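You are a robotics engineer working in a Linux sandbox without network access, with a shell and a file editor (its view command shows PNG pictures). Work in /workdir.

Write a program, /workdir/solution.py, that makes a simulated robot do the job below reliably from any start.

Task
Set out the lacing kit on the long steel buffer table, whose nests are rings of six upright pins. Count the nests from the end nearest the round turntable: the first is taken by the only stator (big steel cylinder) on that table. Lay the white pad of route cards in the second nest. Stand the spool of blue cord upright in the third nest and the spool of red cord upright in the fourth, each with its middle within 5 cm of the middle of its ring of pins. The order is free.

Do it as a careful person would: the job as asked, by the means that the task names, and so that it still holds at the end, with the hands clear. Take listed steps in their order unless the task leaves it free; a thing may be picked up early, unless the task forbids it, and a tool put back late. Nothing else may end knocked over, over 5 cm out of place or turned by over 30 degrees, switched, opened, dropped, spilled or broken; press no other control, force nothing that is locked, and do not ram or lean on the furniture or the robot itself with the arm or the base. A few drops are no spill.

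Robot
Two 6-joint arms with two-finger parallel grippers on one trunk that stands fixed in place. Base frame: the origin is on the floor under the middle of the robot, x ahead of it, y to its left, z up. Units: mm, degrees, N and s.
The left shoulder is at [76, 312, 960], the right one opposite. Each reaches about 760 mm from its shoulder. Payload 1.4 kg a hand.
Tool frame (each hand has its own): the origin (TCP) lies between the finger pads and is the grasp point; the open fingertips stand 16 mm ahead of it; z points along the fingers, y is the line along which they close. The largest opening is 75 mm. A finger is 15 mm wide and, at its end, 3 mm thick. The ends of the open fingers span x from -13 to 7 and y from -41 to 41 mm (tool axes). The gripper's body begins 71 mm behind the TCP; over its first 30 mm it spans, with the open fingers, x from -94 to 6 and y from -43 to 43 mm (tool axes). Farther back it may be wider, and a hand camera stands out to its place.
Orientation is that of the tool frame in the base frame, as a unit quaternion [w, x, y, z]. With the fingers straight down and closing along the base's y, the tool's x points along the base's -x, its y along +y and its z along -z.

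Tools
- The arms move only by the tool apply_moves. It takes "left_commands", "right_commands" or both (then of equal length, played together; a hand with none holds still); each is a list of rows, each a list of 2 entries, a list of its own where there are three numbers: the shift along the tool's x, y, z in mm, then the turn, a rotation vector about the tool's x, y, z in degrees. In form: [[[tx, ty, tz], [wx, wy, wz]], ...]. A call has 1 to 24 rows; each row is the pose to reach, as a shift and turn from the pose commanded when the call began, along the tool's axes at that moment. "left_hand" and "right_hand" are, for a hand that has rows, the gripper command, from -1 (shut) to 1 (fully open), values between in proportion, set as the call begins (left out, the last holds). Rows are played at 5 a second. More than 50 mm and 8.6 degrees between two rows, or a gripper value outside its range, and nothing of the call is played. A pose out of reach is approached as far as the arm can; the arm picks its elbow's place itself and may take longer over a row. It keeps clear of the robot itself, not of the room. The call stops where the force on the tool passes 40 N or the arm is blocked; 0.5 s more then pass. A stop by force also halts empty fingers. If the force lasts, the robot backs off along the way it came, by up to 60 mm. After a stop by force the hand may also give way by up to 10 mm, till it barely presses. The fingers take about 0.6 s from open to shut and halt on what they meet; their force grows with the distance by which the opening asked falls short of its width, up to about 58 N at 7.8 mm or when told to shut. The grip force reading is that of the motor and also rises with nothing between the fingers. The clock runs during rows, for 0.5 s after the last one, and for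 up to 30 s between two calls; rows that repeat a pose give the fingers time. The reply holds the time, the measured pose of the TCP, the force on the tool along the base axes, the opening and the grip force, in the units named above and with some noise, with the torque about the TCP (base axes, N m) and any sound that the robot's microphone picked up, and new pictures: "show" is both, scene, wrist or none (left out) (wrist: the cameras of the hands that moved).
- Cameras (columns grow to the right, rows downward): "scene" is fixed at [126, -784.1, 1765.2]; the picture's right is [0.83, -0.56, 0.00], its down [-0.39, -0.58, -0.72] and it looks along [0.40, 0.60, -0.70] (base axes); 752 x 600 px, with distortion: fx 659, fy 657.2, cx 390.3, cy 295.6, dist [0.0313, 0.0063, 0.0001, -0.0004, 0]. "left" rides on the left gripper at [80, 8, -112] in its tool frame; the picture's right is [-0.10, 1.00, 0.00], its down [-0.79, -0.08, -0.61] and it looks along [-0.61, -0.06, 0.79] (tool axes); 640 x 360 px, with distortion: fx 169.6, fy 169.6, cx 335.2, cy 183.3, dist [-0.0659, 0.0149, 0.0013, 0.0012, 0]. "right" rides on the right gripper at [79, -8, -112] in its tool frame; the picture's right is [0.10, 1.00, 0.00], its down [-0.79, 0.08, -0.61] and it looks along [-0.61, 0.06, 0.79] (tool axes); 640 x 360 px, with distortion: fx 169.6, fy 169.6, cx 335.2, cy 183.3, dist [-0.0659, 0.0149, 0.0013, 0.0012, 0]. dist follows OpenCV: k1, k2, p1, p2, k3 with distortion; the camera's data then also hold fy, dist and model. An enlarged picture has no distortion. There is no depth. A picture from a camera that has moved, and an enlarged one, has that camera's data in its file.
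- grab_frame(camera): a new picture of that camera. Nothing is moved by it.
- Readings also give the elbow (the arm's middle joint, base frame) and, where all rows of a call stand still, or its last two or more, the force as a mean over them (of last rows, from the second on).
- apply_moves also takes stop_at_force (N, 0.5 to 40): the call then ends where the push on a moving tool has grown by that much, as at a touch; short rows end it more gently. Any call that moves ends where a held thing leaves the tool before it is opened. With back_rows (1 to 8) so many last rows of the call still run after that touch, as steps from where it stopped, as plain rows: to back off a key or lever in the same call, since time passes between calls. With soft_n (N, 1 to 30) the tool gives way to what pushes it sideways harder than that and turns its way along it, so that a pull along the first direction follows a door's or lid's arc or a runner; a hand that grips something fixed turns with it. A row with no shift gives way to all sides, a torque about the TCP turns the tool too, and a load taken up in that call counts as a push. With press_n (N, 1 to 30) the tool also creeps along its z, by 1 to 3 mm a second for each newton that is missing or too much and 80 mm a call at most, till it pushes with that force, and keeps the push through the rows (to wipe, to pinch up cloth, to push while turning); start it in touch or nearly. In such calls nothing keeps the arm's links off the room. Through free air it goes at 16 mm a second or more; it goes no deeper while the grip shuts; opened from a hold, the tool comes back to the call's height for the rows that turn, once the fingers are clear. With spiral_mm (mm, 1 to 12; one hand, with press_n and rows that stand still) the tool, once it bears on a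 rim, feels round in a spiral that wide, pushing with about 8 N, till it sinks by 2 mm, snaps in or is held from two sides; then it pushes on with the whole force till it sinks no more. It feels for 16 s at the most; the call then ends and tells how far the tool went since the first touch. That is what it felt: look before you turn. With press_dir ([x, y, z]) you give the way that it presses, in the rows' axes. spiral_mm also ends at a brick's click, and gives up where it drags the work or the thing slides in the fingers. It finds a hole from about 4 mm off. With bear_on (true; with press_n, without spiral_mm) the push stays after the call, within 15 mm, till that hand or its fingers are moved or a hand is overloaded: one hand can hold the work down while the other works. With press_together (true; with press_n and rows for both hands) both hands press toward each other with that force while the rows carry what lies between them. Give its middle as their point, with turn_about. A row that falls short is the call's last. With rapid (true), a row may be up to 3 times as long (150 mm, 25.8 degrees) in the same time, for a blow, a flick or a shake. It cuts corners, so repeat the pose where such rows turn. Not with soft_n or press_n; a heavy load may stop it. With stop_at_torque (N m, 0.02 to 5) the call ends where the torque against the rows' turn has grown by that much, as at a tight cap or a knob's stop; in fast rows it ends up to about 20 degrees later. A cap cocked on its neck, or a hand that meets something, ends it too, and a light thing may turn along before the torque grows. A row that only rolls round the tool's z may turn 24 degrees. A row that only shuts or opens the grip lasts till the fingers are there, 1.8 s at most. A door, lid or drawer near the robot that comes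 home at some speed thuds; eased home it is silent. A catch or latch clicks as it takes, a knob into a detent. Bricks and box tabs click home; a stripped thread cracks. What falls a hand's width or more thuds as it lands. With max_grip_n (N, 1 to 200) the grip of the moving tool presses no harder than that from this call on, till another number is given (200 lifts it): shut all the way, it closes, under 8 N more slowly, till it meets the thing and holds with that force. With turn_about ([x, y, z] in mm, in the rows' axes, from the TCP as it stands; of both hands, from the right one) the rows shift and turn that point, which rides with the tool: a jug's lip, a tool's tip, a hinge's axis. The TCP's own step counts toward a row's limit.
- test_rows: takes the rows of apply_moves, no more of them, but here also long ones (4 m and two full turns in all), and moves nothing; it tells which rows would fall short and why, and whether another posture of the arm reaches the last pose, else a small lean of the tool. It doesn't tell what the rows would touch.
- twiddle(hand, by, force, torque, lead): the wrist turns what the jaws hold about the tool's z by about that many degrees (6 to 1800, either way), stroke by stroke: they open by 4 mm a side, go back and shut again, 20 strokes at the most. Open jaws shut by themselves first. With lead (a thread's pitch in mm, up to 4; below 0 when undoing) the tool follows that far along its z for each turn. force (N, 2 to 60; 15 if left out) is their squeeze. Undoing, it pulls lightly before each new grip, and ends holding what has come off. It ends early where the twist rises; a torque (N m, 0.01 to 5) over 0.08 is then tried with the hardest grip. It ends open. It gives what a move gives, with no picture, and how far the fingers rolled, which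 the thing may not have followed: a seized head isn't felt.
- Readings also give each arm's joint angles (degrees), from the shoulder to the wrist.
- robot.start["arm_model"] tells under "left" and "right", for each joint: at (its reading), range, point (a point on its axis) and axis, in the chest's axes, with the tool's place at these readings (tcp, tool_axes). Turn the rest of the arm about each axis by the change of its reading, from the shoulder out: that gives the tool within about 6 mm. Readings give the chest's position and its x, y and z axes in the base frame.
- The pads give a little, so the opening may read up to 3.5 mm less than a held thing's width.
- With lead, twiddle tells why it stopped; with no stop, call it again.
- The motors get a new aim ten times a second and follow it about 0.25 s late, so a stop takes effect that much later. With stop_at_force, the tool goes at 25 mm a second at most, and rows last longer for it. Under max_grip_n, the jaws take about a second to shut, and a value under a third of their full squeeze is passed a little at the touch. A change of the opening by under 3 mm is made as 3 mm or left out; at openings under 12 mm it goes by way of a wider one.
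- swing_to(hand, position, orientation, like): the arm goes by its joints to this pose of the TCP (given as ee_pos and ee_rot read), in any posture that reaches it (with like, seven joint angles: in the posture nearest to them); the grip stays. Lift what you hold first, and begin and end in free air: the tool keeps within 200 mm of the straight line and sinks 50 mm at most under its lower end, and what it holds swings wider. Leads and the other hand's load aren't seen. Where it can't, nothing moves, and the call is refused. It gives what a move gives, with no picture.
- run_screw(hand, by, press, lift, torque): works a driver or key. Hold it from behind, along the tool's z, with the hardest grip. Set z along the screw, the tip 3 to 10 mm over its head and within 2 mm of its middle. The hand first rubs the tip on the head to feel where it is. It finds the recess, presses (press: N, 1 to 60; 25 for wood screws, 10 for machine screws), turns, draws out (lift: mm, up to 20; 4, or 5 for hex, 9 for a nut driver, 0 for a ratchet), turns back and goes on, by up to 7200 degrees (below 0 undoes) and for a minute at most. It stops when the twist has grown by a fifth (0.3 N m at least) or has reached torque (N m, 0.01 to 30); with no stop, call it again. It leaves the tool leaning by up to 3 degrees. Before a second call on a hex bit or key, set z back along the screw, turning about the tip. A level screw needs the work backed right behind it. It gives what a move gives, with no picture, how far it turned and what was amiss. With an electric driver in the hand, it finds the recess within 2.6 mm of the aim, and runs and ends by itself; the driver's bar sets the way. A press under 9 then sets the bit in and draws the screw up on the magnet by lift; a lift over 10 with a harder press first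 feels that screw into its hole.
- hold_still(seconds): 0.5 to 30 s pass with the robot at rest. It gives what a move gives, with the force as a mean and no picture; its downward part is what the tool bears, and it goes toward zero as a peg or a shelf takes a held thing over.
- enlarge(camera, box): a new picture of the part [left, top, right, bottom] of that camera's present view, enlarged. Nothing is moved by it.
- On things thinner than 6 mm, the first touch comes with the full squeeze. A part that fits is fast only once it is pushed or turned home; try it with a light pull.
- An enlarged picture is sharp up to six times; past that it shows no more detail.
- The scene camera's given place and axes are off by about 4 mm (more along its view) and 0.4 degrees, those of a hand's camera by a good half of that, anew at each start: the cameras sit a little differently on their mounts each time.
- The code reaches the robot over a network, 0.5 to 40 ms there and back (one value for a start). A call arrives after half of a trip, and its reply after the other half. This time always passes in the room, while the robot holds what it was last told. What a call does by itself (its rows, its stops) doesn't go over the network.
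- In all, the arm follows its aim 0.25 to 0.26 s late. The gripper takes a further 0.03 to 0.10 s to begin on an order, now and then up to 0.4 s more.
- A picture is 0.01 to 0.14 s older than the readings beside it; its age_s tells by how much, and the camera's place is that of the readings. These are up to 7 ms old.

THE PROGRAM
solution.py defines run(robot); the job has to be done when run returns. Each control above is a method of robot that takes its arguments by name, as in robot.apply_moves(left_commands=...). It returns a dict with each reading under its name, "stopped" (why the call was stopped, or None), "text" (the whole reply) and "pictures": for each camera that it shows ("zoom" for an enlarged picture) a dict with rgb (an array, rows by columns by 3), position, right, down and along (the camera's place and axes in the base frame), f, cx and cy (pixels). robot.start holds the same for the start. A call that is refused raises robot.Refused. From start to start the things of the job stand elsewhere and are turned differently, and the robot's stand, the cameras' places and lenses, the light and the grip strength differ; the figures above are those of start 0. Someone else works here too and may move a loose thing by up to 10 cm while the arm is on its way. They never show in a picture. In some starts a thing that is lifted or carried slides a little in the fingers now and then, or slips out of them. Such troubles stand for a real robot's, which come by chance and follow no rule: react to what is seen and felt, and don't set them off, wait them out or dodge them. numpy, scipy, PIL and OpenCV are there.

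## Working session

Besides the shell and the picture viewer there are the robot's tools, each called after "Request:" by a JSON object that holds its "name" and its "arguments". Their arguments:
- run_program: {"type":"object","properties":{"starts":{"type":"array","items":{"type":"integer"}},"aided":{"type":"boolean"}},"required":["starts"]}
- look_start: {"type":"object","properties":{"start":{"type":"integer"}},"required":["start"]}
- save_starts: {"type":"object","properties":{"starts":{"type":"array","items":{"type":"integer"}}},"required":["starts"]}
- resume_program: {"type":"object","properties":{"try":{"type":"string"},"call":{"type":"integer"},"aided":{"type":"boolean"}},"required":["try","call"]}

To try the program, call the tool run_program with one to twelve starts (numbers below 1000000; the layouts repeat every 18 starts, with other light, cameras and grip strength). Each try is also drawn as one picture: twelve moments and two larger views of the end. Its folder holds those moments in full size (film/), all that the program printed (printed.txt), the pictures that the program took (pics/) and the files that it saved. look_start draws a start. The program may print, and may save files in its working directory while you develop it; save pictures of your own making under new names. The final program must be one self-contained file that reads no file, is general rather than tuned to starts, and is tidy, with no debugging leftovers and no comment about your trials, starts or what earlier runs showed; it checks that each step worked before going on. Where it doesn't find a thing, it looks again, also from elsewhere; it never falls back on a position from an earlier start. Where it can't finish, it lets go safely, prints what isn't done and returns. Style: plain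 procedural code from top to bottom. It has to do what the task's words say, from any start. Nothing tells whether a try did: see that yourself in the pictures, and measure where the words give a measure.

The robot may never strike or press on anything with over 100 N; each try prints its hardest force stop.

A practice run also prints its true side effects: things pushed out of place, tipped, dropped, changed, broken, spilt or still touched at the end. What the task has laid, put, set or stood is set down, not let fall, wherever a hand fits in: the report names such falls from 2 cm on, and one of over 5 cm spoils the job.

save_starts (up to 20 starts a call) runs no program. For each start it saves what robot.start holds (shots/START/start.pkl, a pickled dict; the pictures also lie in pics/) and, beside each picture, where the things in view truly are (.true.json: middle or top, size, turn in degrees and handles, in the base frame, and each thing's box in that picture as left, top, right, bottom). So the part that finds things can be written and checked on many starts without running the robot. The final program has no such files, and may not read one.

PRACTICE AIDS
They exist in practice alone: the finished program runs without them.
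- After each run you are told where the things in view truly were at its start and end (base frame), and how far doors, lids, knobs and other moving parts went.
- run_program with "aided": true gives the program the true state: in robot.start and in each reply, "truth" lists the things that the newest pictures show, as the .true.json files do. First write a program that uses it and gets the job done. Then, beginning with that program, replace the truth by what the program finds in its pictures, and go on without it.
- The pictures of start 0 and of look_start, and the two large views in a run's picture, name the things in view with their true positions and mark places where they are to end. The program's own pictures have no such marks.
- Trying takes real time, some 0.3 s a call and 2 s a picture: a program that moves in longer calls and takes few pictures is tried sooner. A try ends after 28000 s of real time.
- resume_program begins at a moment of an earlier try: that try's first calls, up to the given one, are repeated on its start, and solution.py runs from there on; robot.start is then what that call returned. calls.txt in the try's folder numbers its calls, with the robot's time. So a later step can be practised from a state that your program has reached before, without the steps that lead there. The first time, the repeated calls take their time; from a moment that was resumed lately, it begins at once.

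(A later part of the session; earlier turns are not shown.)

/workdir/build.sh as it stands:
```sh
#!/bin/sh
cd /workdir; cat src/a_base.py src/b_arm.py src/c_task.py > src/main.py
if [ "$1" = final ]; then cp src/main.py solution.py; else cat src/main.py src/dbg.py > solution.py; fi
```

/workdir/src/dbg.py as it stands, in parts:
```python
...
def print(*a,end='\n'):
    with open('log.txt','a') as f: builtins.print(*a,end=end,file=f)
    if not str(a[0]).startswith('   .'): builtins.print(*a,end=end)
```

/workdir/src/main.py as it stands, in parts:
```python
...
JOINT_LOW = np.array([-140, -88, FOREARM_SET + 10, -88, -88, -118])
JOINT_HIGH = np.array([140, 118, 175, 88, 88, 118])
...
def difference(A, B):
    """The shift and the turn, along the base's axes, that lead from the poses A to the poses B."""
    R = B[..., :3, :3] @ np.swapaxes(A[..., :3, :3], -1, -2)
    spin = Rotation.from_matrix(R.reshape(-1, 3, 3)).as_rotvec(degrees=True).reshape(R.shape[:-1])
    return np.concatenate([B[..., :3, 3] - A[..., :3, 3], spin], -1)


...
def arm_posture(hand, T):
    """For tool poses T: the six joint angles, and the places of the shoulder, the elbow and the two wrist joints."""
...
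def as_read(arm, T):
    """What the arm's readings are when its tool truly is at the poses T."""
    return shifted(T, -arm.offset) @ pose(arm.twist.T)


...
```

Request:
{"name": "run_program", "arguments": {"starts": [36,37,39,40,42,43,45,46,48,49,51,52]}}

```text
start 36: the program ran to its end; ended at 200 s after 105 calls; force stops 0; side effects: none; picture: runs/025_start36/film.png
truly, at the start (base frame, mm): lacing cord spool middle [545.0, -128.0, 1039.0], turned -82.0 degrees; buffer table fourth nest top [532.0, -500.0, 1000.0], turned 90.0 degrees; lacing cord spool middle [626.0, 90.0, 1039.0], turned 172.0 degrees; buffer table third nest top [532.0, -195.0, 1000.0], turned 90.0 degrees; pad of route cards middle [530.0, 350.0, 1210.0], turned 90.0 degrees; buffer table second nest top [532.0, 110.0, 1000.0], turned 90.0 degrees; stator middle [532.0, 415.0, 1152.0], turned 78.0 degrees
truly, at the end (base frame, mm): lacing cord spool middle [530.0, -497.0, 1039.0], turned -150.0 degrees; buffer table fourth nest top [532.0, -500.0, 1000.0], turned 90.0 degrees; lacing cord spool middle [532.0, -190.0, 1039.0], turned 130.0 degrees; buffer table third nest top [532.0, -195.0, 1000.0], turned 90.0 degrees; pad of route cards middle [538.0, 101.0, 1005.0], turned 40.0 degrees; buffer table second nest top [532.0, 110.0, 1000.0], turned 90.0 degrees; stator middle [532.0, 415.0, 1152.0], turned 78.0 degrees
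The right hand takes the red spool from [ 547. -124.] to [ 534. -497.]
The right arm stopped: stopped in row 2 (right hand): the force on the tool changed by as much as was asked; the commanded pose now lies on the row's line, as far along as the tool got
The left hand takes the blue spool from [625.  94.] to [489. 114.]
The left arm stopped: it fell short
The right hand takes the blue spool from [488. 113.] to [ 531. -192.]
The right arm stopped: it fell short
The right camera can't make out the table
The left hand takes the pad from [ 525.  349. 1210.]
The red spool is in nest 4
The blue spool is in nest 3
The pad is in nest 2

start 37: the program ran to its end; ended at 190 s after 98 calls; force stops 0; side effects: none; picture: runs/025_start37/film.png
truly, at the start (base frame, mm): lacing cord spool middle [510.0, -248.0, 1039.0], turned -72.0 degrees; buffer table fourth nest top [532.0, -500.0, 1000.0], turned 90.0 degrees; lacing cord spool middle [604.0, 123.0, 1039.0], turned -48.0 degrees; pad of route cards middle [530.0, 350.0, 1210.0], turned 90.0 degrees; buffer table second nest top [532.0, 110.0, 1000.0], turned 90.0 degrees; stator middle [532.0, 415.0, 1152.0], turned 78.0 degrees
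truly, at the end (base frame, mm): lacing cord spool middle [536.0, -500.0, 1039.0], turned -148.0 degrees; buffer table fourth nest top [532.0, -500.0, 1000.0], turned 90.0 degrees; lacing cord spool middle [534.0, -193.0, 1039.0], turned -143.0 degrees; buffer table third nest top [532.0, -195.0, 1000.0], turned 90.0 degrees; pad of route cards middle [533.0, 113.0, 1005.0], turned 42.0 degrees; buffer table second nest top [532.0, 110.0, 1000.0], turned 90.0 degrees; stator middle [532.0, 415.0, 1152.0], turned 78.0 degrees
The right hand takes the red spool from [ 520. -247.] to [ 539. -499.]
The left hand takes the blue spool from [615. 123.] to [520.  89.]
The left arm stopped: it fell short
The right hand takes the blue spool from [524.  89.] to [ 539. -194.]
The right arm stopped: it fell short
The left hand takes the pad from [ 538.  348. 1210.]
The red spool is in nest 4
The blue spool is in nest 3
The pad is in nest 2

start 39: the program ran to its end; ended at 144 s after 75 calls; force stops 0; side effects: none; picture: runs/025_start39/film.png
truly, at the start (base frame, mm): lacing cord spool middle [544.0, -220.0, 1039.0], turned 93.0 degrees; buffer table fourth nest top [532.0, -500.0, 1000.0], turned 90.0 degrees; lacing cord spool middle [562.0, 81.0, 1039.0], turned 5.0 degrees; buffer table third nest top [532.0, -195.0, 1000.0], turned 90.0 degrees; pad of route cards middle [530.0, 350.0, 1210.0], turned 90.0 degrees; buffer table second nest top [532.0, 110.0, 1000.0], turned 90.0 degrees; stator middle [532.0, 415.0, 1152.0], turned 78.0 degrees
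truly, at the end (base frame, mm): lacing cord spool middle [532.0, -497.0, 1039.0], turned 64.0 degrees; buffer table fourth nest top [532.0, -500.0, 1000.0], turned 90.0 degrees; lacing cord spool middle [532.0, -191.0, 1039.0], turned -59.0 degrees; buffer table third nest top [532.0, -195.0, 1000.0], turned 90.0 degrees; pad of route cards middle [534.0, 98.0, 1005.0], turned 36.0 degrees; buffer table second nest top [532.0, 110.0, 1000.0], turned 90.0 degrees; stator middle [532.0, 415.0, 1152.0], turned 78.0 degrees; lacing cord spool middle [532.0, -759.0, 1039.0], turned 90.0 degrees
The right hand takes the red spool from [ 555. -211.] to [ 539. -492.]
The red spool isn't where it was
The right hand takes the red spool from [ 549. -111.] to [ 539. -492.]
The right hand takes the blue spool from [569.  90.] to [ 539. -187.]
The right arm stopped: it fell short
The right camera can't make out the table
The left hand takes the pad from [ 538.  359. 1210.]
The red spool is in nest 4
The blue spool is in nest 3
The pad is in nest 2

start 40: the program ran to its end; ended at 160 s after 86 calls; force stops 0; side effects: none; picture: runs/025_start40/film.png
truly, at the start (base frame, mm): lacing cord spool middle [598.0, -143.0, 1039.0], turned -17.0 degrees; buffer table fourth nest top [532.0, -500.0, 1000.0], turned 90.0 degrees; lacing cord spool middle [538.0, 117.0, 1039.0], turned -174.0 degrees; buffer table third nest top [532.0, -195.0, 1000.0], turned 90.0 degrees; pad of route cards middle [530.0, 350.0, 1210.0], turned 90.0 degrees; buffer table second nest top [532.0, 110.0, 1000.0], turned 90.0 degrees; stator middle [532.0, 415.0, 1152.0], turned 78.0 degrees; lacing cord spool middle [532.0, -714.0, 1039.0], turned 90.0 degrees
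truly, at the end (base frame, mm): lacing cord spool middle [534.0, -499.0, 1039.0], turned -37.0 degrees; buffer table fourth nest top [532.0, -500.0, 1000.0], turned 90.0 degrees; lacing cord spool middle [532.0, -198.0, 1039.0], turned 145.0 degrees; buffer table third nest top [532.0, -195.0, 1000.0], turned 90.0 degrees; pad of route cards middle [536.0, 117.0, 1005.0], turned 33.0 degrees; buffer table second nest top [532.0, 110.0, 1000.0], turned 90.0 degrees; stator middle [532.0, 415.0, 1152.0], turned 78.0 degrees; lacing cord spool middle [532.0, -714.0, 1039.0], turned 90.0 degrees
The right hand takes the red spool from [ 601. -144.] to [ 533. -502.]
The right arm stopped: it fell short
The right hand takes the blue spool from [540. 116.] to [ 534. -197.]
The right arm stopped: it fell short
The left hand takes the pad from [ 531.  338. 1210.]
The pad isn't where it was
The left hand takes the pad from [ 530.  338. 1210.]
The red spool is in nest 4
The blue spool is in nest 3
The pad is in nest 2

start 42: the program ran to its end; ended at 220 s after 112 calls; force stops 0; side effects: none; picture: runs/025_start42/film.png
truly, at the start (base frame, mm): lacing cord spool middle [584.0, -192.0, 1039.0], turned 120.0 degrees; buffer table fourth nest top [532.0, -500.0, 1000.0], turned 90.0 degrees; lacing cord spool middle [566.0, 138.0, 1039.0], turned 176.0 degrees; buffer table third nest top [532.0, -195.0, 1000.0], turned 90.0 degrees; pad of route cards middle [530.0, 350.0, 1210.0], turned 90.0 degrees; buffer table second nest top [532.0, 110.0, 1000.0], turned 90.0 degrees; stator middle [532.0, 415.0, 1152.0], turned 78.0 degrees; lacing cord spool middle [532.0, -695.0, 1039.0], turned 90.0 degrees
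truly, at the end (base frame, mm): lacing cord spool middle [532.0, -502.0, 1039.0], turned 108.0 degrees; buffer table fourth nest top [532.0, -500.0, 1000.0], turned 90.0 degrees; lacing cord spool middle [533.0, -193.0, 1039.0], turned 91.0 degrees; buffer table third nest top [532.0, -195.0, 1000.0], turned 90.0 degrees; pad of route cards middle [534.0, 101.0, 1005.0], turned 39.0 degrees; buffer table second nest top [532.0, 110.0, 1000.0], turned 90.0 degrees; stator middle [532.0, 415.0, 1152.0], turned 78.0 degrees; lacing cord spool middle [532.0, -695.0, 1039.0], turned 90.0 degrees
The right hand takes the red spool from [ 575. -191.] to [ 520. -500.]
The right arm stopped: stopped in row 3 (right hand): the force on the tool changed by as much as was asked; the commanded pose now lies on the row's line, as far along as the tool got
The left hand takes the blue spool from [556. 138.] to [479.  91.]
The right hand takes the blue spool from [482.  90.] to [ 519. -195.]
The right arm stopped: it fell short
The right camera can't make out the table
The left hand takes the pad from [ 517.  349. 1210.]
The red spool is in nest 4
The blue spool is in nest 3
The pad is in nest 2

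start 43: the program ran to its end; ended at 141 s after 77 calls; force stops 0; side effects: none; picture: runs/025_start43/film.png
truly, at the start (base frame, mm): lacing cord spool middle [577.0, -162.0, 1039.0], turned 8.0 degrees; buffer table fourth nest top [532.0, -500.0, 1000.0], turned 90.0 degrees; lacing cord spool middle [501.0, 51.0, 1039.0], turned 50.0 degrees; buffer table third nest top [532.0, -195.0, 1000.0], turned 90.0 degrees; pad of route cards middle [530.0, 350.0, 1210.0], turned 90.0 degrees; buffer table second nest top [532.0, 110.0, 1000.0], turned 90.0 degrees; stator middle [532.0, 415.0, 1152.0], turned 78.0 degrees
truly, at the end (base frame, mm): lacing cord spool middle [530.0, -498.0, 1039.0], turned -45.0 degrees; buffer table fourth nest top [532.0, -500.0, 1000.0], turned 90.0 degrees; lacing cord spool middle [531.0, -194.0, 1039.0], turned -30.0 degrees; buffer table third nest top [532.0, -195.0, 1000.0], turned 90.0 degrees; pad of route cards middle [535.0, 105.0, 1005.0], turned 37.0 degrees; buffer table second nest top [532.0, 110.0, 1000.0], turned 90.0 degrees; stator middle [532.0, 415.0, 1152.0], turned 78.0 degrees; lacing cord spool middle [532.0, -769.0, 1039.0], turned 90.0 degrees
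The right hand takes the red spool from [ 580. -152.] to [ 532. -491.]
The right hand takes the blue spool from [499.  61.] to [ 531. -186.]
The right camera can't make out the table
The left hand takes the pad from [ 532.  359. 1210.]
The red spool is in nest 4
The blue spool is in nest 3
The pad is in nest 2

start 45: the program ran to its end; ended at 178 s after 86 calls; force stops 0; side effects: none; picture: runs/025_start45/film.png
truly, at the start (base frame, mm): lacing cord spool middle [520.0, -224.0, 1039.0], turned -77.0 degrees; buffer table fourth nest top [482.0, -500.0, 1000.0], turned 90.0 degrees; lacing cord spool middle [447.0, 135.0, 1039.0], turned -30.0 degrees; buffer table third nest top [482.0, -195.0, 1000.0], turned 90.0 degrees; pad of route cards middle [480.0, 350.0, 1210.0], turned 90.0 degrees; buffer table second nest top [482.0, 110.0, 1000.0], turned 90.0 degrees; stator middle [482.0, 415.0, 1152.0], turned 78.0 degrees
truly, at the end (base frame, mm): lacing cord spool middle [478.0, -501.0, 1039.0], turned -107.0 degrees; buffer table fourth nest top [482.0, -500.0, 1000.0], turned 90.0 degrees; lacing cord spool middle [484.0, -194.0, 1039.0], turned -88.0 degrees; buffer table third nest top [482.0, -195.0, 1000.0], turned 90.0 degrees; pad of route cards middle [489.0, 88.0, 1005.0], turned 42.0 degrees; buffer table second nest top [482.0, 110.0, 1000.0], turned 90.0 degrees; stator middle [482.0, 415.0, 1152.0], turned 78.0 degrees; lacing cord spool middle [540.0, -805.0, 1039.0], turned 90.0 degrees
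The right hand takes the red spool from [ 521. -223.] to [ 480. -499.]
The right hand takes the blue spool from [446. 135.] to [ 480. -194.]
The left hand takes the pad from [ 488.  349. 1210.]
The pad isn't where it was
The left hand takes the pad from [ 481.  350. 1210.]
The red spool is in nest 4
The blue spool is in nest 3
The pad is in nest 2

start 46: the program ran to its end; ended at 146 s after 77 calls; force stops 0; side effects: none; picture: runs/025_start46/film.png
truly, at the start (base frame, mm): lacing cord spool middle [529.0, -210.0, 1039.0], turned 149.0 degrees; buffer table fourth nest top [532.0, -500.0, 1000.0], turned 90.0 degrees; lacing cord spool middle [472.0, 158.0, 1039.0], turned -57.0 degrees; buffer table third nest top [532.0, -195.0, 1000.0], turned 90.0 degrees; pad of route cards middle [530.0, 350.0, 1210.0], turned 90.0 degrees; buffer table second nest top [532.0, 110.0, 1000.0], turned 90.0 degrees; stator middle [532.0, 415.0, 1152.0], turned 78.0 degrees
truly, at the end (base frame, mm): lacing cord spool middle [532.0, -501.0, 1039.0], turned 115.0 degrees; buffer table fourth nest top [532.0, -500.0, 1000.0], turned 90.0 degrees; lacing cord spool middle [535.0, -195.0, 1039.0], turned -134.0 degrees; buffer table third nest top [532.0, -195.0, 1000.0], turned 90.0 degrees; pad of route cards middle [526.0, 113.0, 1005.0], turned 40.0 degrees; buffer table second nest top [532.0, 110.0, 1000.0], turned 90.0 degrees; stator middle [532.0, 415.0, 1152.0], turned 78.0 degrees; lacing cord spool middle [532.0, -724.0, 1039.0], turned 90.0 degrees
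The right hand takes the red spool from [ 533. -208.] to [ 534. -499.]
The right hand takes the blue spool from [474. 160.] to [ 533. -194.]
The right arm stopped: it fell short
The left hand takes the pad from [ 532.  352. 1209.]
The red spool is in nest 4
The blue spool is in nest 3
The pad is in nest 2

start 48: the program ran to its end; ended at 184 s after 95 calls; force stops 0; side effects: none; picture: runs/025_start48/film.png
truly, at the start (base frame, mm): lacing cord spool middle [527.0, -126.0, 1039.0], turned -2.0 degrees; buffer table fourth nest top [532.0, -500.0, 1000.0], turned 90.0 degrees; lacing cord spool middle [547.0, 134.0, 1039.0], turned -3.0 degrees; buffer table third nest top [532.0, -195.0, 1000.0], turned 90.0 degrees; pad of route cards middle [530.0, 350.0, 1210.0], turned 90.0 degrees; buffer table second nest top [532.0, 110.0, 1000.0], turned 90.0 degrees; stator middle [532.0, 415.0, 1152.0], turned 78.0 degrees; lacing cord spool middle [532.0, -707.0, 1039.0], turned 90.0 degrees
truly, at the end (base frame, mm): lacing cord spool middle [532.0, -500.0, 1039.0], turned -22.0 degrees; buffer table fourth nest top [532.0, -500.0, 1000.0], turned 90.0 degrees; lacing cord spool middle [534.0, -190.0, 1039.0], turned -82.0 degrees; buffer table third nest top [532.0, -195.0, 1000.0], turned 90.0 degrees; pad of route cards middle [530.0, 112.0, 1005.0], turned 30.0 degrees; buffer table second nest top [532.0, 110.0, 1000.0], turned 90.0 degrees; stator middle [532.0, 415.0, 1152.0], turned 78.0 degrees; lacing cord spool middle [532.0, -707.0, 1039.0], turned 90.0 degrees
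The right hand takes the red spool from [ 523. -123.] to [ 528. -498.]
The left hand takes the blue spool from [542. 136.] to [486.  92.]
The right hand takes the blue spool from [487.  91.] to [ 527. -193.]
The right arm stopped: it fell short
The left hand takes the pad from [ 527.  352. 1209.]
The red spool is in nest 4
The blue spool is in nest 3
The pad is in nest 2

start 49: the program ran to its end; ended at 186 s after 104 calls; force stops 0; side effects: none; picture: runs/025_start49/film.png
truly, at the start (base frame, mm): lacing cord spool middle [701.0, -153.0, 1039.0], turned -65.0 degrees; buffer table fourth nest top [632.0, -500.0, 1000.0], turned 90.0 degrees; lacing cord spool middle [640.0, 84.0, 1039.0], turned -68.0 degrees; pad of route cards middle [630.0, 350.0, 1210.0], turned 90.0 degrees; buffer table second nest top [632.0, 110.0, 1000.0], turned 90.0 degrees; stator middle [632.0, 415.0, 1152.0], turned 78.0 degrees
truly, at the end (base frame, mm): lacing cord spool middle [635.0, -502.0, 1039.0], turned -83.0 degrees; buffer table fourth nest top [632.0, -500.0, 1000.0], turned 90.0 degrees; lacing cord spool middle [632.0, -192.0, 1039.0], turned -93.0 degrees; buffer table third nest top [632.0, -195.0, 1000.0], turned 90.0 degrees; pad of route cards middle [621.0, 115.0, 1005.0], turned 43.0 degrees; buffer table second nest top [632.0, 110.0, 1000.0], turned 90.0 degrees; stator middle [632.0, 415.0, 1152.0], turned 78.0 degrees
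The right hand takes the red spool from [ 713. -154.] to [ 645. -502.]
The right arm stopped: it fell short
The left hand takes the blue spool from [651.  81.] to [600.  75.]
The left arm stopped: it fell short
The right hand takes the blue spool from [594.  71.] to [ 643. -197.]
The right arm stopped: it fell short
The right camera can't make out the table
The left hand takes the pad from [ 637.  348. 1210.]
The red spool is in nest 4
The blue spool is in nest 3
The pad is in nest 2

start 51: the program ran to its end; ended at 159 s after 79 calls; force stops 0; side effects: none; picture: runs/025_start51/film.png
truly, at the start (base frame, mm): lacing cord spool middle [499.0, -251.0, 1039.0], turned -169.0 degrees; buffer table fourth nest top [482.0, -550.0, 1000.0], turned 90.0 degrees; lacing cord spool middle [443.0, 75.0, 1039.0], turned -44.0 degrees; buffer table third nest top [482.0, -245.0, 1000.0], turned 90.0 degrees; pad of route cards middle [480.0, 300.0, 1210.0], turned 90.0 degrees; buffer table second nest top [482.0, 60.0, 1000.0], turned 90.0 degrees; stator middle [482.0, 365.0, 1152.0], turned 78.0 degrees; lacing cord spool middle [482.0, -815.0, 1039.0], turned 90.0 degrees; short-lead varnished stator middle [8.0, 817.0, 948.0], turned -84.0 degrees
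truly, at the end (base frame, mm): lacing cord spool middle [481.0, -551.0, 1039.0], turned 154.0 degrees; buffer table fourth nest top [482.0, -550.0, 1000.0], turned 90.0 degrees; lacing cord spool middle [485.0, -246.0, 1039.0], turned -69.0 degrees; buffer table third nest top [482.0, -245.0, 1000.0], turned 90.0 degrees; pad of route cards middle [485.0, 58.0, 1005.0], turned 44.0 degrees; buffer table second nest top [482.0, 60.0, 1000.0], turned 90.0 degrees; stator middle [482.0, 365.0, 1152.0], turned 78.0 degrees; lacing cord spool middle [482.0, -815.0, 1039.0], turned 90.0 degrees; short-lead varnished stator middle [8.0, 817.0, 948.0], turned -84.0 degrees
The right hand takes the red spool from [ 505. -243.] to [ 484. -543.]
The right hand takes the blue spool from [447.  82.] to [ 485. -238.]
The left hand takes the pad from [ 487.  306. 1210.]
The left camera can't make out the table
The left camera can't make out the table
The red spool is in nest 4
The blue spool is in nest 3
The pad is in nest 2

start 52: the program ran to its end; ended at 157 s after 79 calls; force stops 0; side effects: none; picture: runs/025_start52/film.png
truly, at the start (base frame, mm): lacing cord spool middle [473.0, -68.0, 1039.0], turned 104.0 degrees; buffer table fourth nest top [532.0, -400.0, 1000.0], turned 90.0 degrees; lacing cord spool middle [590.0, 223.0, 1039.0], turned 110.0 degrees; buffer table third nest top [532.0, -95.0, 1000.0], turned 90.0 degrees; pad of route cards middle [530.0, 450.0, 1210.0], turned 90.0 degrees; buffer table second nest top [532.0, 210.0, 1000.0], turned 90.0 degrees; stator middle [532.0, 515.0, 1152.0], turned 78.0 degrees
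truly, at the end (base frame, mm): lacing cord spool middle [533.0, -400.0, 1039.0], turned 51.0 degrees; buffer table fourth nest top [532.0, -400.0, 1000.0], turned 90.0 degrees; lacing cord spool middle [524.0, -88.0, 1039.0], turned 90.0 degrees; buffer table third nest top [532.0, -95.0, 1000.0], turned 90.0 degrees; pad of route cards middle [529.0, 214.0, 1005.0], turned 30.0 degrees; buffer table second nest top [532.0, 210.0, 1000.0], turned 90.0 degrees; stator middle [532.0, 515.0, 1152.0], turned 78.0 degrees; lacing cord spool middle [532.0, -748.0, 1039.0], turned 90.0 degrees
The right hand takes the red spool from [473. -69.] to [ 529. -402.]
The left hand takes the blue spool from [592. 221.] to [530. -97.]
The left arm stopped: it fell short
The left arm stopped: it fell short
The left arm stopped: it fell short
The left arm stopped: it fell short
The left hand puts the blue spool down where it is
The left arm stopped: stopped in row 3 (left hand): the force on the tool changed by as much as was asked; the commanded pose now lies on the row's line, as far along as the tool got
The left hand takes the pad from [ 529.  450. 1210.]
The red spool is in nest 4
The blue spool is in nest 3
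The pad is in nest 2
```

```bash
cd /workdir; cut -c1-220 runs/025_start52/log.txt | sed -n 25,110p
```

```text
   . lower_onto_table True [ 4.8 -0.2 -1. ]
   . view007   . hand_view right True tool [ 477.6 -380.7 1147.7] off [-2.4 -2.4  1.4] tw [-0.7 -0.5  1.8] w 74.5
   . find red [ 532.  -403.   997.4] tilt 0 yaw 0 rel [ 2.8 -0.7 -2.6]
   . plan_route ends 65 118 least 65
   . find red [ 530.2 -402.5  998.8] tilt 0 yaw 0 rel [ 0.9 -0.2 -1.2]
   . find blue [589.4 220.4 999.9] tilt 0 yaw 0 rel [58.  12.8 -0.1]
   . find pad [ 530.1  450.  1209.8] tilt 0 yaw 90 rel [ -2.1 -62.8 209.8]
   . move_spool at call 24
   . plan_spool left merit 21.0 take p 28 seat [-10. -12.] toolpitch 28 az -15 -> [530.3 -97.3] p 28 seat [-10. -12.] toolpitch 28 az -34
   . plan_route ends 8 69 least 13
   . view008   . hand_view left True tool [ 501.2  229.4 1165.4] off [-6.2  0.4  4.1] tw [-0.8 -1.6  1.2] w 75.1
   . find blue [592.4 220.6 997.2] tilt 0 yaw -0 rel [61.  13.  -2.8]
   . plan_spool left merit 19.9 take p 32 seat [-10. -12.] toolpitch 32 az -14 -> [530.3 -97.3] p 28 seat [-10. -12.] toolpitch 28 az -34
The left hand takes the blue spool from [592. 221.] to [530. -97.]
   . plan_route ends 71 57 least 57
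   . view009   . hand_view left True tool [ 535.3  229.1 1138.5] off [-5.3 -1.7  3.1] tw [-0.6 -1.4  1.6] w 75.1
   . find blue [593.2 220.1 998. ] tilt 0 yaw -0 rel [61.8 12.6 -2. ]
   . view010   . hand_view left True tool [ 549.4  229.9 1084.5] off [-4.9 -3.6  2.5] tw [-1.  -1.2  1.5] w 75.1
   . find blue [592.5 219.3 997.6] tilt 0 yaw -0 rel [61.1 11.8 -2.4]
   . view011   . hand_view left True tool [ 562.4  229.1 1083.4] off [-4.8 -2.   3.4] tw [-0.9 -1.1  1.5] w 75.1
   . find blue [594.7 219.3 998.5] tilt 0 yaw -0 rel [63.3 11.8 -1.5]
   . take_hold True w 67.3 f 16.5 at [ 599.7  218.  1060.5] inhand [55.3 -0.5 28.3]
The left arm stopped: it fell short
   . stand_spool at call 44
   . plan_route ends 11 42 least 16
   . view012   . hand_view left True tool [ 531.3  -99.1 1159.4] off [-6.4 -1.   2.3] tw [-0.6 -1.5  0.9] w 67.3
   . check_spool True flange [ -8.3  -0.7 -13.7] [ 538.1 -103.5 1097.6] tilt 14 yaw -17
The left arm stopped: it fell short
   . stand_spool at call 47
   . plan_route ends -12 42 least 10
   . view013   . hand_view left True tool [ 533.  -100.9 1151.3] off [-8.  -2.2  2.3] tw [-0.4 -1.5  0.9] w 67.3
   . check_spool True flange [ -8.3  -0.9 -13.6] [ 538.4 -105.3 1089.4] tilt 13 yaw -14
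The left arm stopped: it fell short
   . stand_spool at call 50
   . plan_route ends -7 42 least 10
   . view014   . hand_view left True tool [ 533.3 -100.1 1152.9] off [-8.3 -2.8  2.1] tw [-0.4 -1.5  1. ] w 67.3
   . check_spool True flange [ -8.4  -1.4 -13.3] [ 538.6 -104.6 1090.8] tilt 13 yaw -13
The left arm stopped: it fell short
The left hand puts the blue spool down where it is
The left arm stopped: stopped in row 3 (left hand): the force on the tool changed by as much as was asked; the commanded pose now lies on the row's line, as far along as the tool got
   . plan_route ends 14 118 least 19
   . find red [ 530.4 -402.1  998.1] tilt 0 yaw 0 rel [ 1.1  0.2 -1.9]
   . find blue [522.3 -90.1 998.9] tilt 0 yaw 0 rel [-8.   7.1 -1.1]
   . find pad [ 529.   449.6 1209.9] tilt 0 yaw 90 rel [ -3.1 -63.1 209.9]
   . move_pad at call 58
The left hand takes the pad from [ 529.  450. 1210.]
   . plan_route ends 113 63 least 57
   . view015   . hand_view left True tool [ 428.6  337.9 1291.8] off [-11.1  -2.9   3.7] tw [ 1.2 -1.1  0.2] w 43.9
   . find pad [ 533.4  446.4 1209.5] tilt 0 yaw 88 rel [  1.2 -66.3 209.5]
   . view016   . hand_view left True tool [ 458.1  353.1 1208.4] off [-10.1  -5.9   2.5] tw [ 1.7 -1.1  0.4] w 43.9
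   . take_hold True w 8.8 f 56.6 at [ 490.3  384.1 1209.5] inhand [-24.8  -1.1  72.3]
   . lay_pad at call 67
   . plan_route ends -5 37 least 4
   . view017   . hand_view left True tool [ 462.3  222.9 1143.6] off [-6.  -2.7  1.3] tw [ 0.3 -2.   1.9] w 8.8
   . view018   . hand_view left True tool [ 462.6  219.7 1080.2] off [-5.6 -2.8  0.7] tw [ 0.4 -1.9  2. ] w 8.8
   . lower_onto_table True [ 4.3  0.3 -2. ]
   . view019   . hand_view left True tool [ 419.5  275.9 1100.5] off [-5.5 -2.1  0.1] tw [ 0.1 -1.9  2.3] w 31.6
   . find pad None rel None
   . plan_route ends 37 118 least 38
   . find red [ 530.3 -402.5  998.8] tilt 0 yaw 0 rel [ 1.  -0.3 -1.2]
   . find blue [522.4 -89.5 998.4] tilt 0 yaw -0 rel [-8.   7.7 -1.6]
   . find pad [ 530.2  206.9 1004.8] tilt 1 yaw 29 rel [-1.2 -0.8  4.8]
The red spool is in nest 4
The blue spool is in nest 3
The pad is in nest 2
```

```bash
cd /workdir; for s in 36 42; do grep -B4 -A3 "as was asked" runs/025_start$s/log.txt | cut -c1-200; echo; done; grep -B3 -A8 "isn't where" runs/025_start40/log.txt runs/025_start45/log.txt -h| cut -c1-200; head -c 1500 runs/025_start52/calls.txt
```

```text
   . view005   . hand_view right True tool [ 530.7 -495.6 1144.4] off [-7.2  1.3  4.1] tw [ 0.1 -1.8 -1.3] w 66.9
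   . check_spool True flange [ 6.6  0.2 -9.7] [ 536.3 -498.5 1070.8] tilt 14 yaw -66
   . view006   . hand_view right True tool [ 541.5 -495.7 1111.7] off [-5.3  3.3  3.5] tw [ 0.  -2.  -1.7] w 66.9
   . check_spool True flange [ 6.5 -0.  -9.5] [ 535.8 -492.7 1038. ] tilt 4 yaw -64
The right arm stopped: stopped in row 2 (right hand): the force on the tool changed by as much as was asked; the commanded pose now lies on the row's line, as far along as the tool got
   . lower_onto_table True [-1.1  3.3  2.8]
   . view007   . hand_view right True tool [ 490.2 -477.4 1163.8] off [-5.3  0.3  7.2] tw [ 0.1 -2.4 -1.5] w 75.0
   . find red [ 534.4 -494.4  996.7] tilt 0 yaw -0 rel [ 0.6  2.7 -3.3]

   . view005   . hand_view right True tool [ 517.5 -500.7 1145.3] off [-15.8   0.   -2.3] tw [-0.5 -0.8 -0.7] w 67.2
   . check_spool True flange [ -7.1   0.4 -16.8] [ 525.3 -499.  1086.1] tilt 13 yaw -11
   . view006   . hand_view right True tool [ 527.7 -506.9 1069.3] off [-15.2  -1.5  -3.4] tw [-0.5 -0.8 -0.7] w 67.2
   . check_spool True flange [ -6.7   0.4 -17.2] [ 520.7 -501.3 1010.2] tilt 1 yaw -11
The right arm stopped: stopped in row 3 (right hand): the force on the tool changed by as much as was asked; the commanded pose now lies on the row's line, as far along as the tool got
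   . lower_onto_table True [-0.  -1.5 -0.3]
   . view007   . hand_view right True tool [ 473.1 -474.7 1145.2] off [-16.   -2.1  -1.6] tw [-0.5 -1.  -0.9] w 75.0
   . find red [ 522.2 -502.4  997.1] tilt 0 yaw 0 rel [ 2.6 -2.8 -2.9]

   . plan_route ends 74 54 least 36
   . view015   . hand_view left True tool [ 451.6  240.  1290.5] off [  7.3  -3.8 -11.5] tw [-1.  -0.4  3.6] w 43.9
   . find pad [ 540.9  347.1 1209.8] tilt 0 yaw 89 rel [  6.9 -66.1 209.8]
The pad isn't where it was
   . plan_route ends 55 118 least 48
   . find red [ 536.3 -500.1  999.5] tilt 0 yaw -0 rel [ 3.1  1.8 -0.5]
   . find blue [ 533.2 -199.4  999.9] tilt 0 yaw 0 rel [-0.3 -2.6 -0.1]
   . find pad [ 530.4  338.1 1209.9] tilt 0 yaw 90 rel [ -3.6 -75.1 209.9]
   . move_pad at call 65
The left hand takes the pad from [ 530.  338. 1210.]
   . plan_route ends 120 54 least 46
   . view016   . hand_view left True tool [ 439.7  239.  1289.9] off [  4.4  -6.8 -15. ] tw [-0.2 -0.1  3.9] w 43.9
--
   . plan_route ends 78 60 least 46
   . view015   . hand_view left True tool [ 374.8  295.5 1297.1] off [-8.5  0.8  0.4] tw [-0.6  0.5  0.9] w 44.1
   . find pad None rel None
The pad isn't where it was
   . plan_route ends 63 91 least 34
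   . find red [ 475.1 -500.1  999.3] tilt 0 yaw -0 rel [-4.7 -0.8 -0.7]
   . find blue [ 482.1 -193.1  998.6] tilt 0 yaw 0 rel [ 1.8  1.3 -1.4]
   . find pad [ 481.3  349.6 1209.5] tilt 0 yaw 90 rel [  0.1 -66.  209.5]
   . move_pad at call 58
The left hand takes the pad from [ 481.  350. 1210.]
   . plan_route ends 90 61 least 39
   . view016   . hand_view left True tool [ 372.9  264.7 1295.4] off [-8.2 -1.1 -1.3] tw [ 1.1 -1.2  1.2] w 44.1
1 2.0 s grab_frame
2 10.0 s apply_moves
3 10.8 s apply_moves
4 13.6 s apply_moves
5 14.8 s apply_moves
6 15.5 s apply_moves
7 19.1 s apply_moves
8 19.8 s apply_moves
9 21.9 s apply_moves
10 22.6 s apply_moves
11 24.2 s apply_moves
12 26.6 s apply_moves
13 28.1 s apply_moves
14 30.4 s apply_moves
15 35.6 s apply_moves
16 36.3 s apply_moves
17 38.7 s apply_moves
18 39.4 s apply_moves
19 41.7 s apply_moves
20 42.9 s apply_moves
21 45.0 s apply_moves
22 45.8 s apply_moves
23 49.1 s apply_moves
24 49.1 s grab_frame
25 56.8 s apply_moves
26 57.6 s apply_moves
27 60.2 s apply_moves
28 61.3 s apply_moves
29 62.1 s apply_moves
30 65.5 s apply_moves
31 66.2 s apply_moves
32 67.0 s apply_moves
33 67.7 s apply_moves
34 69.8 s apply_moves
35 70.5 s apply_moves
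36 71.2 s apply_moves
37 72.0 s apply_moves
38 72.7 s apply_moves
39 74.4 s apply_moves
40 75.1 s apply_moves
41 77.5 s apply_moves
42 78.2 s apply_moves
43 79.5 s apply_moves
44 81.7 s apply_moves
45 87.9 s apply_moves
46 88.7 s apply_moves
47 90.8 s apply_moves
48 94.8 s apply_moves
49 95.6 s apply_moves
50 97.7 s apply_moves
51 101.9 s apply_moves
52 102.7 s apply_moves
53 105.2 s apply_moves
54 106.6 s apply_moves
55 108.0 s apply_moves
56 109.4 s apply_moves
57 115.5 s apply_moves
58 115.5 s grab_frame
59 118.2 s apply_moves
60 121.8 s apply_moves
61 122.5 s apply_moves
62 125.8 s apply_moves
63 126.6 s apply_moves
64 127.3 s apply_moves
65 129.3 s apply_moves
66 130.2 s apply_moves
67 131.4 s apply_moves
68 138.2 s apply_moves
```

```bash
cd /workdir; cat >> src/dbg.py <<'E'

_note=note
def note(cell,reply):
    cell.last_text=reply.get('text');return _note(cell,reply)
_follow=follow
def follow(cell,hand,stops,pace=35,**o):
    a=cell.arms[hand];r0=a.read;rest=a.rest;goal=as_read(a,stops[-1]);ok=_follow(cell,hand,stops,pace,**o)
    print(f'   . follow {hand} {ok} go {difference(r0,goal)} miss {difference(goal,a.read)} slack {np.minimum(arm_posture(hand,goal)[0]-JOINT_LOW,JOINT_HIGH-arm_posture(hand,goal)[0]).min():.0f}')
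    if not ok: print('   . text',cell.last_text.replace('\n',' | ')[:700], arm_posture(hand,goal)[0])
    return ok
E
./build.sh
```

```text
(no output)
```

Request:
{"name": "run_program", "arguments": {"starts": [52,49]}}

```text
start 52: the program ran to its end; ended at 156 s after 83 calls; force stops 0; side effects: none; picture: runs/026_start52/film.png
truly, at the start (base frame, mm): lacing cord spool middle [473.0, -68.0, 1039.0], turned 104.0 degrees; buffer table fourth nest top [532.0, -400.0, 1000.0], turned 90.0 degrees; lacing cord spool middle [590.0, 223.0, 1039.0], turned 110.0 degrees; buffer table third nest top [532.0, -95.0, 1000.0], turned 90.0 degrees; pad of route cards middle [530.0, 450.0, 1210.0], turned 90.0 degrees; buffer table second nest top [532.0, 210.0, 1000.0], turned 90.0 degrees; stator middle [532.0, 515.0, 1152.0], turned 78.0 degrees
truly, at the end (base frame, mm): lacing cord spool middle [533.0, -400.0, 1039.0], turned 52.0 degrees; lacing cord spool middle [527.0, -89.0, 1039.0], turned 92.0 degrees; buffer table third nest top [532.0, -95.0, 1000.0], turned 90.0 degrees; pad of route cards middle [530.0, 207.0, 1005.0], turned 32.0 degrees; buffer table second nest top [532.0, 210.0, 1000.0], turned 90.0 degrees; stator middle [532.0, 515.0, 1152.0], turned 78.0 degrees; lacing cord spool middle [532.0, -748.0, 1039.0], turned 90.0 degrees
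The right hand takes the red spool from [473. -69.] to [ 529. -402.]
The left hand takes the blue spool from [593. 221.] to [530. -97.]
The left arm stopped: it fell short
The left arm stopped: it fell short
The left arm stopped: it fell short
The left arm stopped: it fell short
The left hand puts the blue spool down where it is
The left arm stopped: stopped in row 3 (left hand): the force on the tool changed by as much as was asked; the commanded pose now lies on the row's line, as far along as the tool got
The left hand takes the pad from [ 530.  450. 1210.]
The red spool is in nest 4
The blue spool is in nest 3
The pad is in nest 2

start 49: the program ran to its end; ended at 184 s after 108 calls; force stops 0; side effects: none; picture: runs/026_start49/film.png
truly, at the start (base frame, mm): lacing cord spool middle [701.0, -153.0, 1039.0], turned -65.0 degrees; buffer table fourth nest top [632.0, -500.0, 1000.0], turned 90.0 degrees; lacing cord spool middle [640.0, 84.0, 1039.0], turned -68.0 degrees; pad of route cards middle [630.0, 350.0, 1210.0], turned 90.0 degrees; buffer table second nest top [632.0, 110.0, 1000.0], turned 90.0 degrees; stator middle [632.0, 415.0, 1152.0], turned 78.0 degrees
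truly, at the end (base frame, mm): lacing cord spool middle [626.0, -498.0, 1039.0], turned -75.0 degrees; buffer table fourth nest top [632.0, -500.0, 1000.0], turned 90.0 degrees; lacing cord spool middle [625.0, -196.0, 1039.0], turned -74.0 degrees; buffer table third nest top [632.0, -195.0, 1000.0], turned 90.0 degrees; pad of route cards middle [623.0, 119.0, 1005.0], turned 39.0 degrees; buffer table second nest top [632.0, 110.0, 1000.0], turned 90.0 degrees; stator middle [632.0, 415.0, 1152.0], turned 78.0 degrees
The right hand takes the red spool from [ 713. -154.] to [ 645. -502.]
The right arm stopped: it fell short
The right camera can't make out the table
The left hand takes the blue spool from [650.  81.] to [600.  75.]
The left arm stopped: it fell short
The right hand takes the blue spool from [599.  73.] to [ 643. -197.]
The right arm stopped: stopped in row 2 (right hand): the force on the tool changed by as much as was asked; the commanded pose now lies on the row's line, as far along as the tool got
The left hand takes the pad from [ 637.  348. 1210.]
The red spool is in nest 4
The blue spool is in nest 3
The pad is in nest 2
```

```bash
cd /workdir; grep -h "follow\|text\|stopped" runs/026_start52/log.txt | cut -c1-900 | head -60
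```

```text
   . follow right True go [ 97.6 138.2 282.7  13.7 -53.7  26.8] miss [-1.  -1.2  0.6  0.2 -0.2 -0.3] slack 41
   . follow right True go [ 30.5   7.1 -19.8  -7.4  11.6   0.8] miss [-0.9  0.1  1.2  0.1 -0.2  0.2] slack 22
   . follow right True go [  6.5   4.1 -51.3  -0.2  -0.1   0.1] miss [ 0.4  0.5 -3.7 -0.2  0.8 -0. ] slack 36
   . follow right True go [12.8  8.3 -3.8  0.2 -0.7  0.1] miss [-2.7 -2.1  0.3 -0.1  0.6  0.1] slack 37
   . follow right True go [-0.4  0.8 -0.  -0.  -0.  -0. ] miss [ 0.1 -0.3  0.2  0.   0.   0. ] slack 36
   . follow right True go [ 34.8  19.8 -21.9   0.2  -0.3   0.1] miss [ 1.4  1.1  0.8  0.2 -0.6  0. ] slack 40
   . follow right True go [ 0.   0.  90.9  4.9 -8.7  0. ] miss [  0.1  -1.3 -17.7  -1.7   2.9  -0.2] slack 35
   . follow right True go [  54.7 -334.    17.7    0.1   -2.8  -53.4] miss [-5.6  6.2  1.1  1.6  0.1  0.3] slack 29
   . follow right True go [  6.3  -5.1 -73.4   1.7   8.1  -0.3] miss [  1.9  -0.1 -10.    0.4   1.3  -0.1] slack 34
   . follow right True go [-2.   0.1 -9.6 -0.7 -1.1  0. ] miss [ 2.7 -0.4  1.1  0.4 -0.3  0. ] slack 39
   . follow right True go [-55.8  23.8  80.    0.    0.    0. ] miss [ 1.  -1.2 10.1 -0.2 -2.3  0.3] slack 22
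   . follow right True go [-215.4  -90.6  -22.1   -8.9  -11.1  -16.1] miss [ 1.5  2.2 -0.5  0.1 -0.9 -0.4] slack 44
   . follow left True go [ 213.9 -149.2  274.2   -4.3  -54.9   -8.3] miss [ 0.   1.3  2.1  0.5 -0.5  0.3] slack 41
   . follow left True go [ 39.4   5.7 -27.1  -2.1  -0.6  -6.1] miss [-2.5 -3.2  1.9 -0.2  0.2  0.2] slack 47
   . follow left True go [ 10.7   3.2 -50.1  -0.1  -0.1  -0.2] miss [ 0.7 -2.2 -5.1 -0.1  0.6  0. ] slack 59
   . follow left True go [-0.7  2.2  5.1  0.1 -0.6 -0. ] miss [ 0.9 -1.3 -5.3 -0.2  0.6 -0. ] slack 59
   . follow left True go [-0.9  1.3  5.3  0.2 -0.6  0. ] miss [ 1.2  0.1 -4.7 -0.1  0.5 -0.4] slack 59
   . follow left True go [-1.2 -0.1  4.7  0.1 -0.5  0.4] miss [ 1.1  0.4 -4.2 -0.1  0.4 -0.2] slack 59
   . follow left True go [-1.1 -0.4  4.2  0.1 -0.4  0.2] miss [ 1.   1.2  1.4 -0.1 -0.3 -0.2] slack 59
   . follow left True go [-1.  -1.2 -1.4  0.1  0.3  0.2] miss [ 0.6  0.8  1.3 -0.1 -0.2 -0.2] slack 59
   . follow left True go [11.8 -4.9 -9.9 -0.1 -0.4  0.2] miss [-4.2  2.8  9.4  0.2 -0.9  0.1] slack 59
   . follow left True go [ 4.2 -2.8 -9.4 -0.2  0.9 -0.1] miss [-1.8  1.6  4.1  0.3 -0.4 -0. ] slack 59
   . follow left True go [ 1.8 -1.6 -4.1 -0.3  0.4  0. ] miss [-0.4  0.5  4.5  0.3 -0.7 -0. ] slack 59
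   . follow left True go [ 0.4 -0.5 -4.5 -0.3  0.7  0. ] miss [ 0.4  0.1 -0.2  0.4 -0.  -0. ] slack 59
   . follow left True go [-0.5 -2.1  0.  -0.  -0.   0. ] miss [ 0.3  0.9 -0.  -0.1  0.  -0.2] slack 59
   . follow left True go [-0.3 -0.9  0.   0.1 -0.   0.2] miss [ 0.4 -0.5 -0.3 -0.1  0.   0.1] slack 59
   . follow left True go [ 37.7  -9.4 -20.4  -0.1   0.1  -0.2] miss [-2.4  0.7 -3.7  0.1  0.7  0.3] slack 52
   . follow left True go [ 2.4 -0.7  3.7 -0.1 -0.7 -0.3] miss [-0.3 -0.3  0.1 -0.1  0.1  0.2] slack 52
The left arm stopped: it fell short
   . follow left False go [ 0.   0.  90.4 -2.4 -9.7 -0. ] miss [ -0.1  -2.1 -26.1   0.8   4.1   0.1] slack 44
   . text time_s: 83.5 | left_ee_pos: [604.1, 216.1, 1120.8] | left_ee_rot: [0.514, 0.098, 0.849, -0.078] | left_contact_force: [9.8, -0.2, 2.7] | left_wrist_torque: [-0.01, 0.1, -0.03] | left_gripper_width: 67.3 | left_grip_force: 16.4 | left_joint angles: [6.6, 21.0, 0.0, 68.0, 28.5, 82.3, -1.9] | left_elbow: [174.0, 287.1, 1206.2] | right_ee_pos: [270.5, -468.9, 1127.1] | right_ee_rot: [0.466, 0.292, 0.815, -0.181] | right_contact_force: [0.0, -0.4, 1.7] | right_wrist_torque: [0.04, 0.04, -0.01] | right_gripper_width: 74.5 | right_grip_force: 0.0 | right_joint angles: [-36.7, -37.3, 0.0, 113.8, 43.6, 93.6, 0.6] | right_elbow: [-52.1, -216.1, 1169.9] | left joints allow a turn about the tool's z of: [-6.2 19.3 67.5 26.7 -8.2  1.9]
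   . follow left True go [ -64.1 -316.4   26.1   -3.2   -7.7  -20. ] miss [-2.2  3.3 11.4  0.6 -2.4  0.4] slack 20
The left arm stopped: it fell short
   . follow left False go [  5.6  -1.9 -81.4   6.1  13.1  -0.3] miss [-0.9 -1.6 31.3 -0.4 -3.5 -0.7] slack 8
   . text time_s: 92.5 | left_ee_pos: [542.4, -100.5, 1108.3] | left_ee_rot: [0.486, 0.258, 0.82, -0.157] | left_contact_force: [1.5, -1.9, -0.8] | left_wrist_torque: [0.04, -0.09, 0.03] | left_gripper_width: 67.3 | left_grip_force: 16.4 | left_joint angles: [40.8, 50.4, 0.0, 21.3, 46.9, 94.8, 3.0] | left_elbow: [229.0, 153.9, 1127.8] | left hand out of reach, approached as far as the arm can: row 4 (row 4: the arm is stretched; short by 9.0 mm and 2.0 degrees) | right_ee_pos: [270.4, -468.9, 1127.0] | right_ee_rot: [0.466, 0.292, 0.815, -0.181] | right_contact_force: [1.4, -0.6, 1.5] | right_wrist_torque: [0.03, 0.03, -0.02] | right_gripper_width: 74.5 | right_grip_force: 0.1 | right_joint angles: [- [-40.2  47.9  31.5  42.3   3.8  -4.9]
   . follow left True go [-0.6  1.  39.2 -5.8 -7.1  0.6] miss [-1.1  2.   1.4 -0.1 -0.1  0.1] slack 17
The left arm stopped: it fell short
   . follow left False go [  4.8  -0.2 -72.    7.1  11.4   0.1] miss [-2.   0.3 36.7 -2.7 -3.9  0.2] slack -4
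   . text time_s: 99.2 | left_ee_pos: [543.6, -97.4, 1113.9] | left_ee_rot: [0.488, 0.243, 0.822, -0.163] | left_contact_force: [-2.6, 1.2, -1.7] | left_wrist_torque: [0.01, -0.06, -0.04] | left_gripper_width: 67.3 | left_grip_force: 17.3 | left_joint angles: [40.3, 50.4, 0.0, 20.4, 47.3, 94.7, 4.5] | left_elbow: [230.0, 155.1, 1127.9] | left hand out of reach, approached as far as the arm can: row 3 (row 3: the arm is stretched; short by 3.0 mm and 1.0 degrees) | right_ee_pos: [270.4, -468.8, 1127.0] | right_ee_rot: [0.466, 0.291, 0.816, -0.18] | right_contact_force: [0.4, -0.8, 0.4] | right_wrist_torque: [0.08, 0.06, -0.03] | right_gripper_width: 74.5 | right_grip_force: 0.0 | right_joint angles: [- [-40.1  53.8  19.4  49.7   4.1  -4.7]
   . follow left True go [ 0.3 -0.1 34.1 -4.3 -7.4 -0.1] miss [-0.2 -0.2 -2.8  0.   0.8 -0.1] slack 17
The left arm stopped: it fell short
   . follow left False go [  0.9  -0.  -67.8   6.7  10.1   0.1] miss [-0.8  1.7 39.9 -2.3 -4.  -0.2] slack 1
   . text time_s: 105.1 | left_ee_pos: [544.1, -95.5, 1116.9] | left_ee_rot: [0.49, 0.246, 0.821, -0.162] | left_contact_force: [-3.9, 2.9, -2.0] | left_wrist_torque: [-0.09, -0.05, 0.0] | left_gripper_width: 67.3 | left_grip_force: 16.6 | left_joint angles: [40.2, 50.9, 0.0, 18.7, 48.3, 94.6, 4.1] | left_elbow: [231.9, 154.9, 1126.0] | left hand out of reach, approached as far as the arm can: row 3 (row 3: the arm is stretched; short by 3.0 mm and 1.0 degrees) | right_ee_pos: [270.3, -468.8, 1127.0] | right_ee_rot: [0.466, 0.291, 0.816, -0.18] | right_contact_force: [-0.2, 0.0, 1.2] | right_wrist_torque: [0.05, 0.02, 0.01] | right_gripper_width: 74.5 | right_grip_force: 0.1 | right_joint angles: [-36 [-40.1  51.1  24.9  46.7   4.3  -4.8]
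The left arm stopped: stopped in row 3 (left hand): the force on the tool changed by as much as was asked; the commanded pose now lies on the row's line, as far along as the tool got
   . follow left False go [  0.    0.  -55.5   0.   -0.    0. ] miss [-1.6 -0.2 11.5  2.9  3.4 -0.1] slack 30
   . text time_s: 106.5 | left_ee_pos: [542.5, -95.7, 1072.9] | left_ee_rot: [0.459, 0.254, 0.838, -0.149] | left_contact_force: [4.0, -3.8, 2.0] | left_wrist_torque: [0.06, 0.01, -0.05] | left_gripper_width: 67.3 | left_grip_force: 16.6 | left_joint angles: [40.3, 46.8, 0.0, 34.1, 41.5, 94.6, 4.1] | left_elbow: [222.1, 162.0, 1141.0] | right_ee_pos: [270.2, -468.9, 1126.9] | right_ee_rot: [0.466, 0.292, 0.815, -0.181] | right_contact_force: [0.7, 0.8, 0.2] | right_wrist_torque: [0.01, 0.0, 0.02] | right_gripper_width: 74.5 | right_grip_force: 0.1 | right_joint angles: [-36.7, -37.4, 0.0, 113.9, 43.6, 93.6, 0.6] | right_elbow: [-52.0, -216.1, 1170.0] | left joints allow a turn about the tool's z of: [ [-40.2  39.   53.8  25.2   4.6  -4.1]
   . follow left True go [-35.4  24.1  45.9   0.   -0.   -0. ] miss [ 7.6 -3.   2.6 -1.3 -1.5 -0.2] slack 18
   . follow left True go [-192.6  469.1    8.7    0.2    0.9   54.5] miss [-2.1  0.8 -1.8 -0.8 -0.1  0.4] slack 44
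   . follow left True go [122.  -55.7 167.2 -64.6 -64.6  38.8] miss [-3.1  0.9 -4.8  0.4  0.5 -0.2] slack 27
   . follow left True go [ 30.   18.2 -82.1  -0.8   1.3   0.8] miss [-1.6 -2.  -4.6 -0.1  0.4  0.2] slack 27
   . follow left True go [ 1.6  2.   4.6  0.1 -0.4 -0.2] miss [-1.  -1.4  1.6 -0.3 -0.3  0.2] slack 27
   . follow left True go [33.9 32.2 -1.  -0.1  0.5 -0.3] miss [-0.4 -0.1  1.  -0.5  0.1 -0.1] slack 26
   . follow left True go [-0.5  0.3 24.2  0.4  0.  -0. ] miss [ 1.7 -0.4 -8.  -0.2  1.2 -0.1] slack 26
   . follow left True go [ -30.6 -174.6  -78.9   30.1   42.1  -66.1] miss [ 0.4  0.5  5.8  0.3 -0.6  0.2] slack 41
   . follow left True go [ -4.1  -2.5 -65.   -2.6   0.8  -0.6] miss [ 2.3  0.8 -6.6  0.8  1.4 -0.3] slack 56
   . follow left True go [-3.7 -1.4  4.8 -0.8 -1.4  0.3] miss [ 0.9  1.  -3.9  0.3  0.5 -0.2] slack 56
   . follow left True go [-0.9 -1.  -9.1 -0.3 -0.5  0.2] miss [ 1.8 -0.2 -0.2 -0.1 -0.3 -0.2] slack 59
   . follow left True go [-20.5  54.4 -37.8   0.1   0.3  -0. ] miss [ 7.9 -1.1  8.3 -0.4 -2.3  0.3] slack 60
   . follow left True go [-30.9   8.7  59.4   0.4   2.3  -0.3] miss [ 1.  -1.  -1.2 -0.6 -0.4  0.2] slack 48
   . follow left True go [-108.1  119.8   29.3   44.    -4.9    7.6] miss [ 0.7 -1.7  3.1 -0.8 -0.6 -0.4] slack 43
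```

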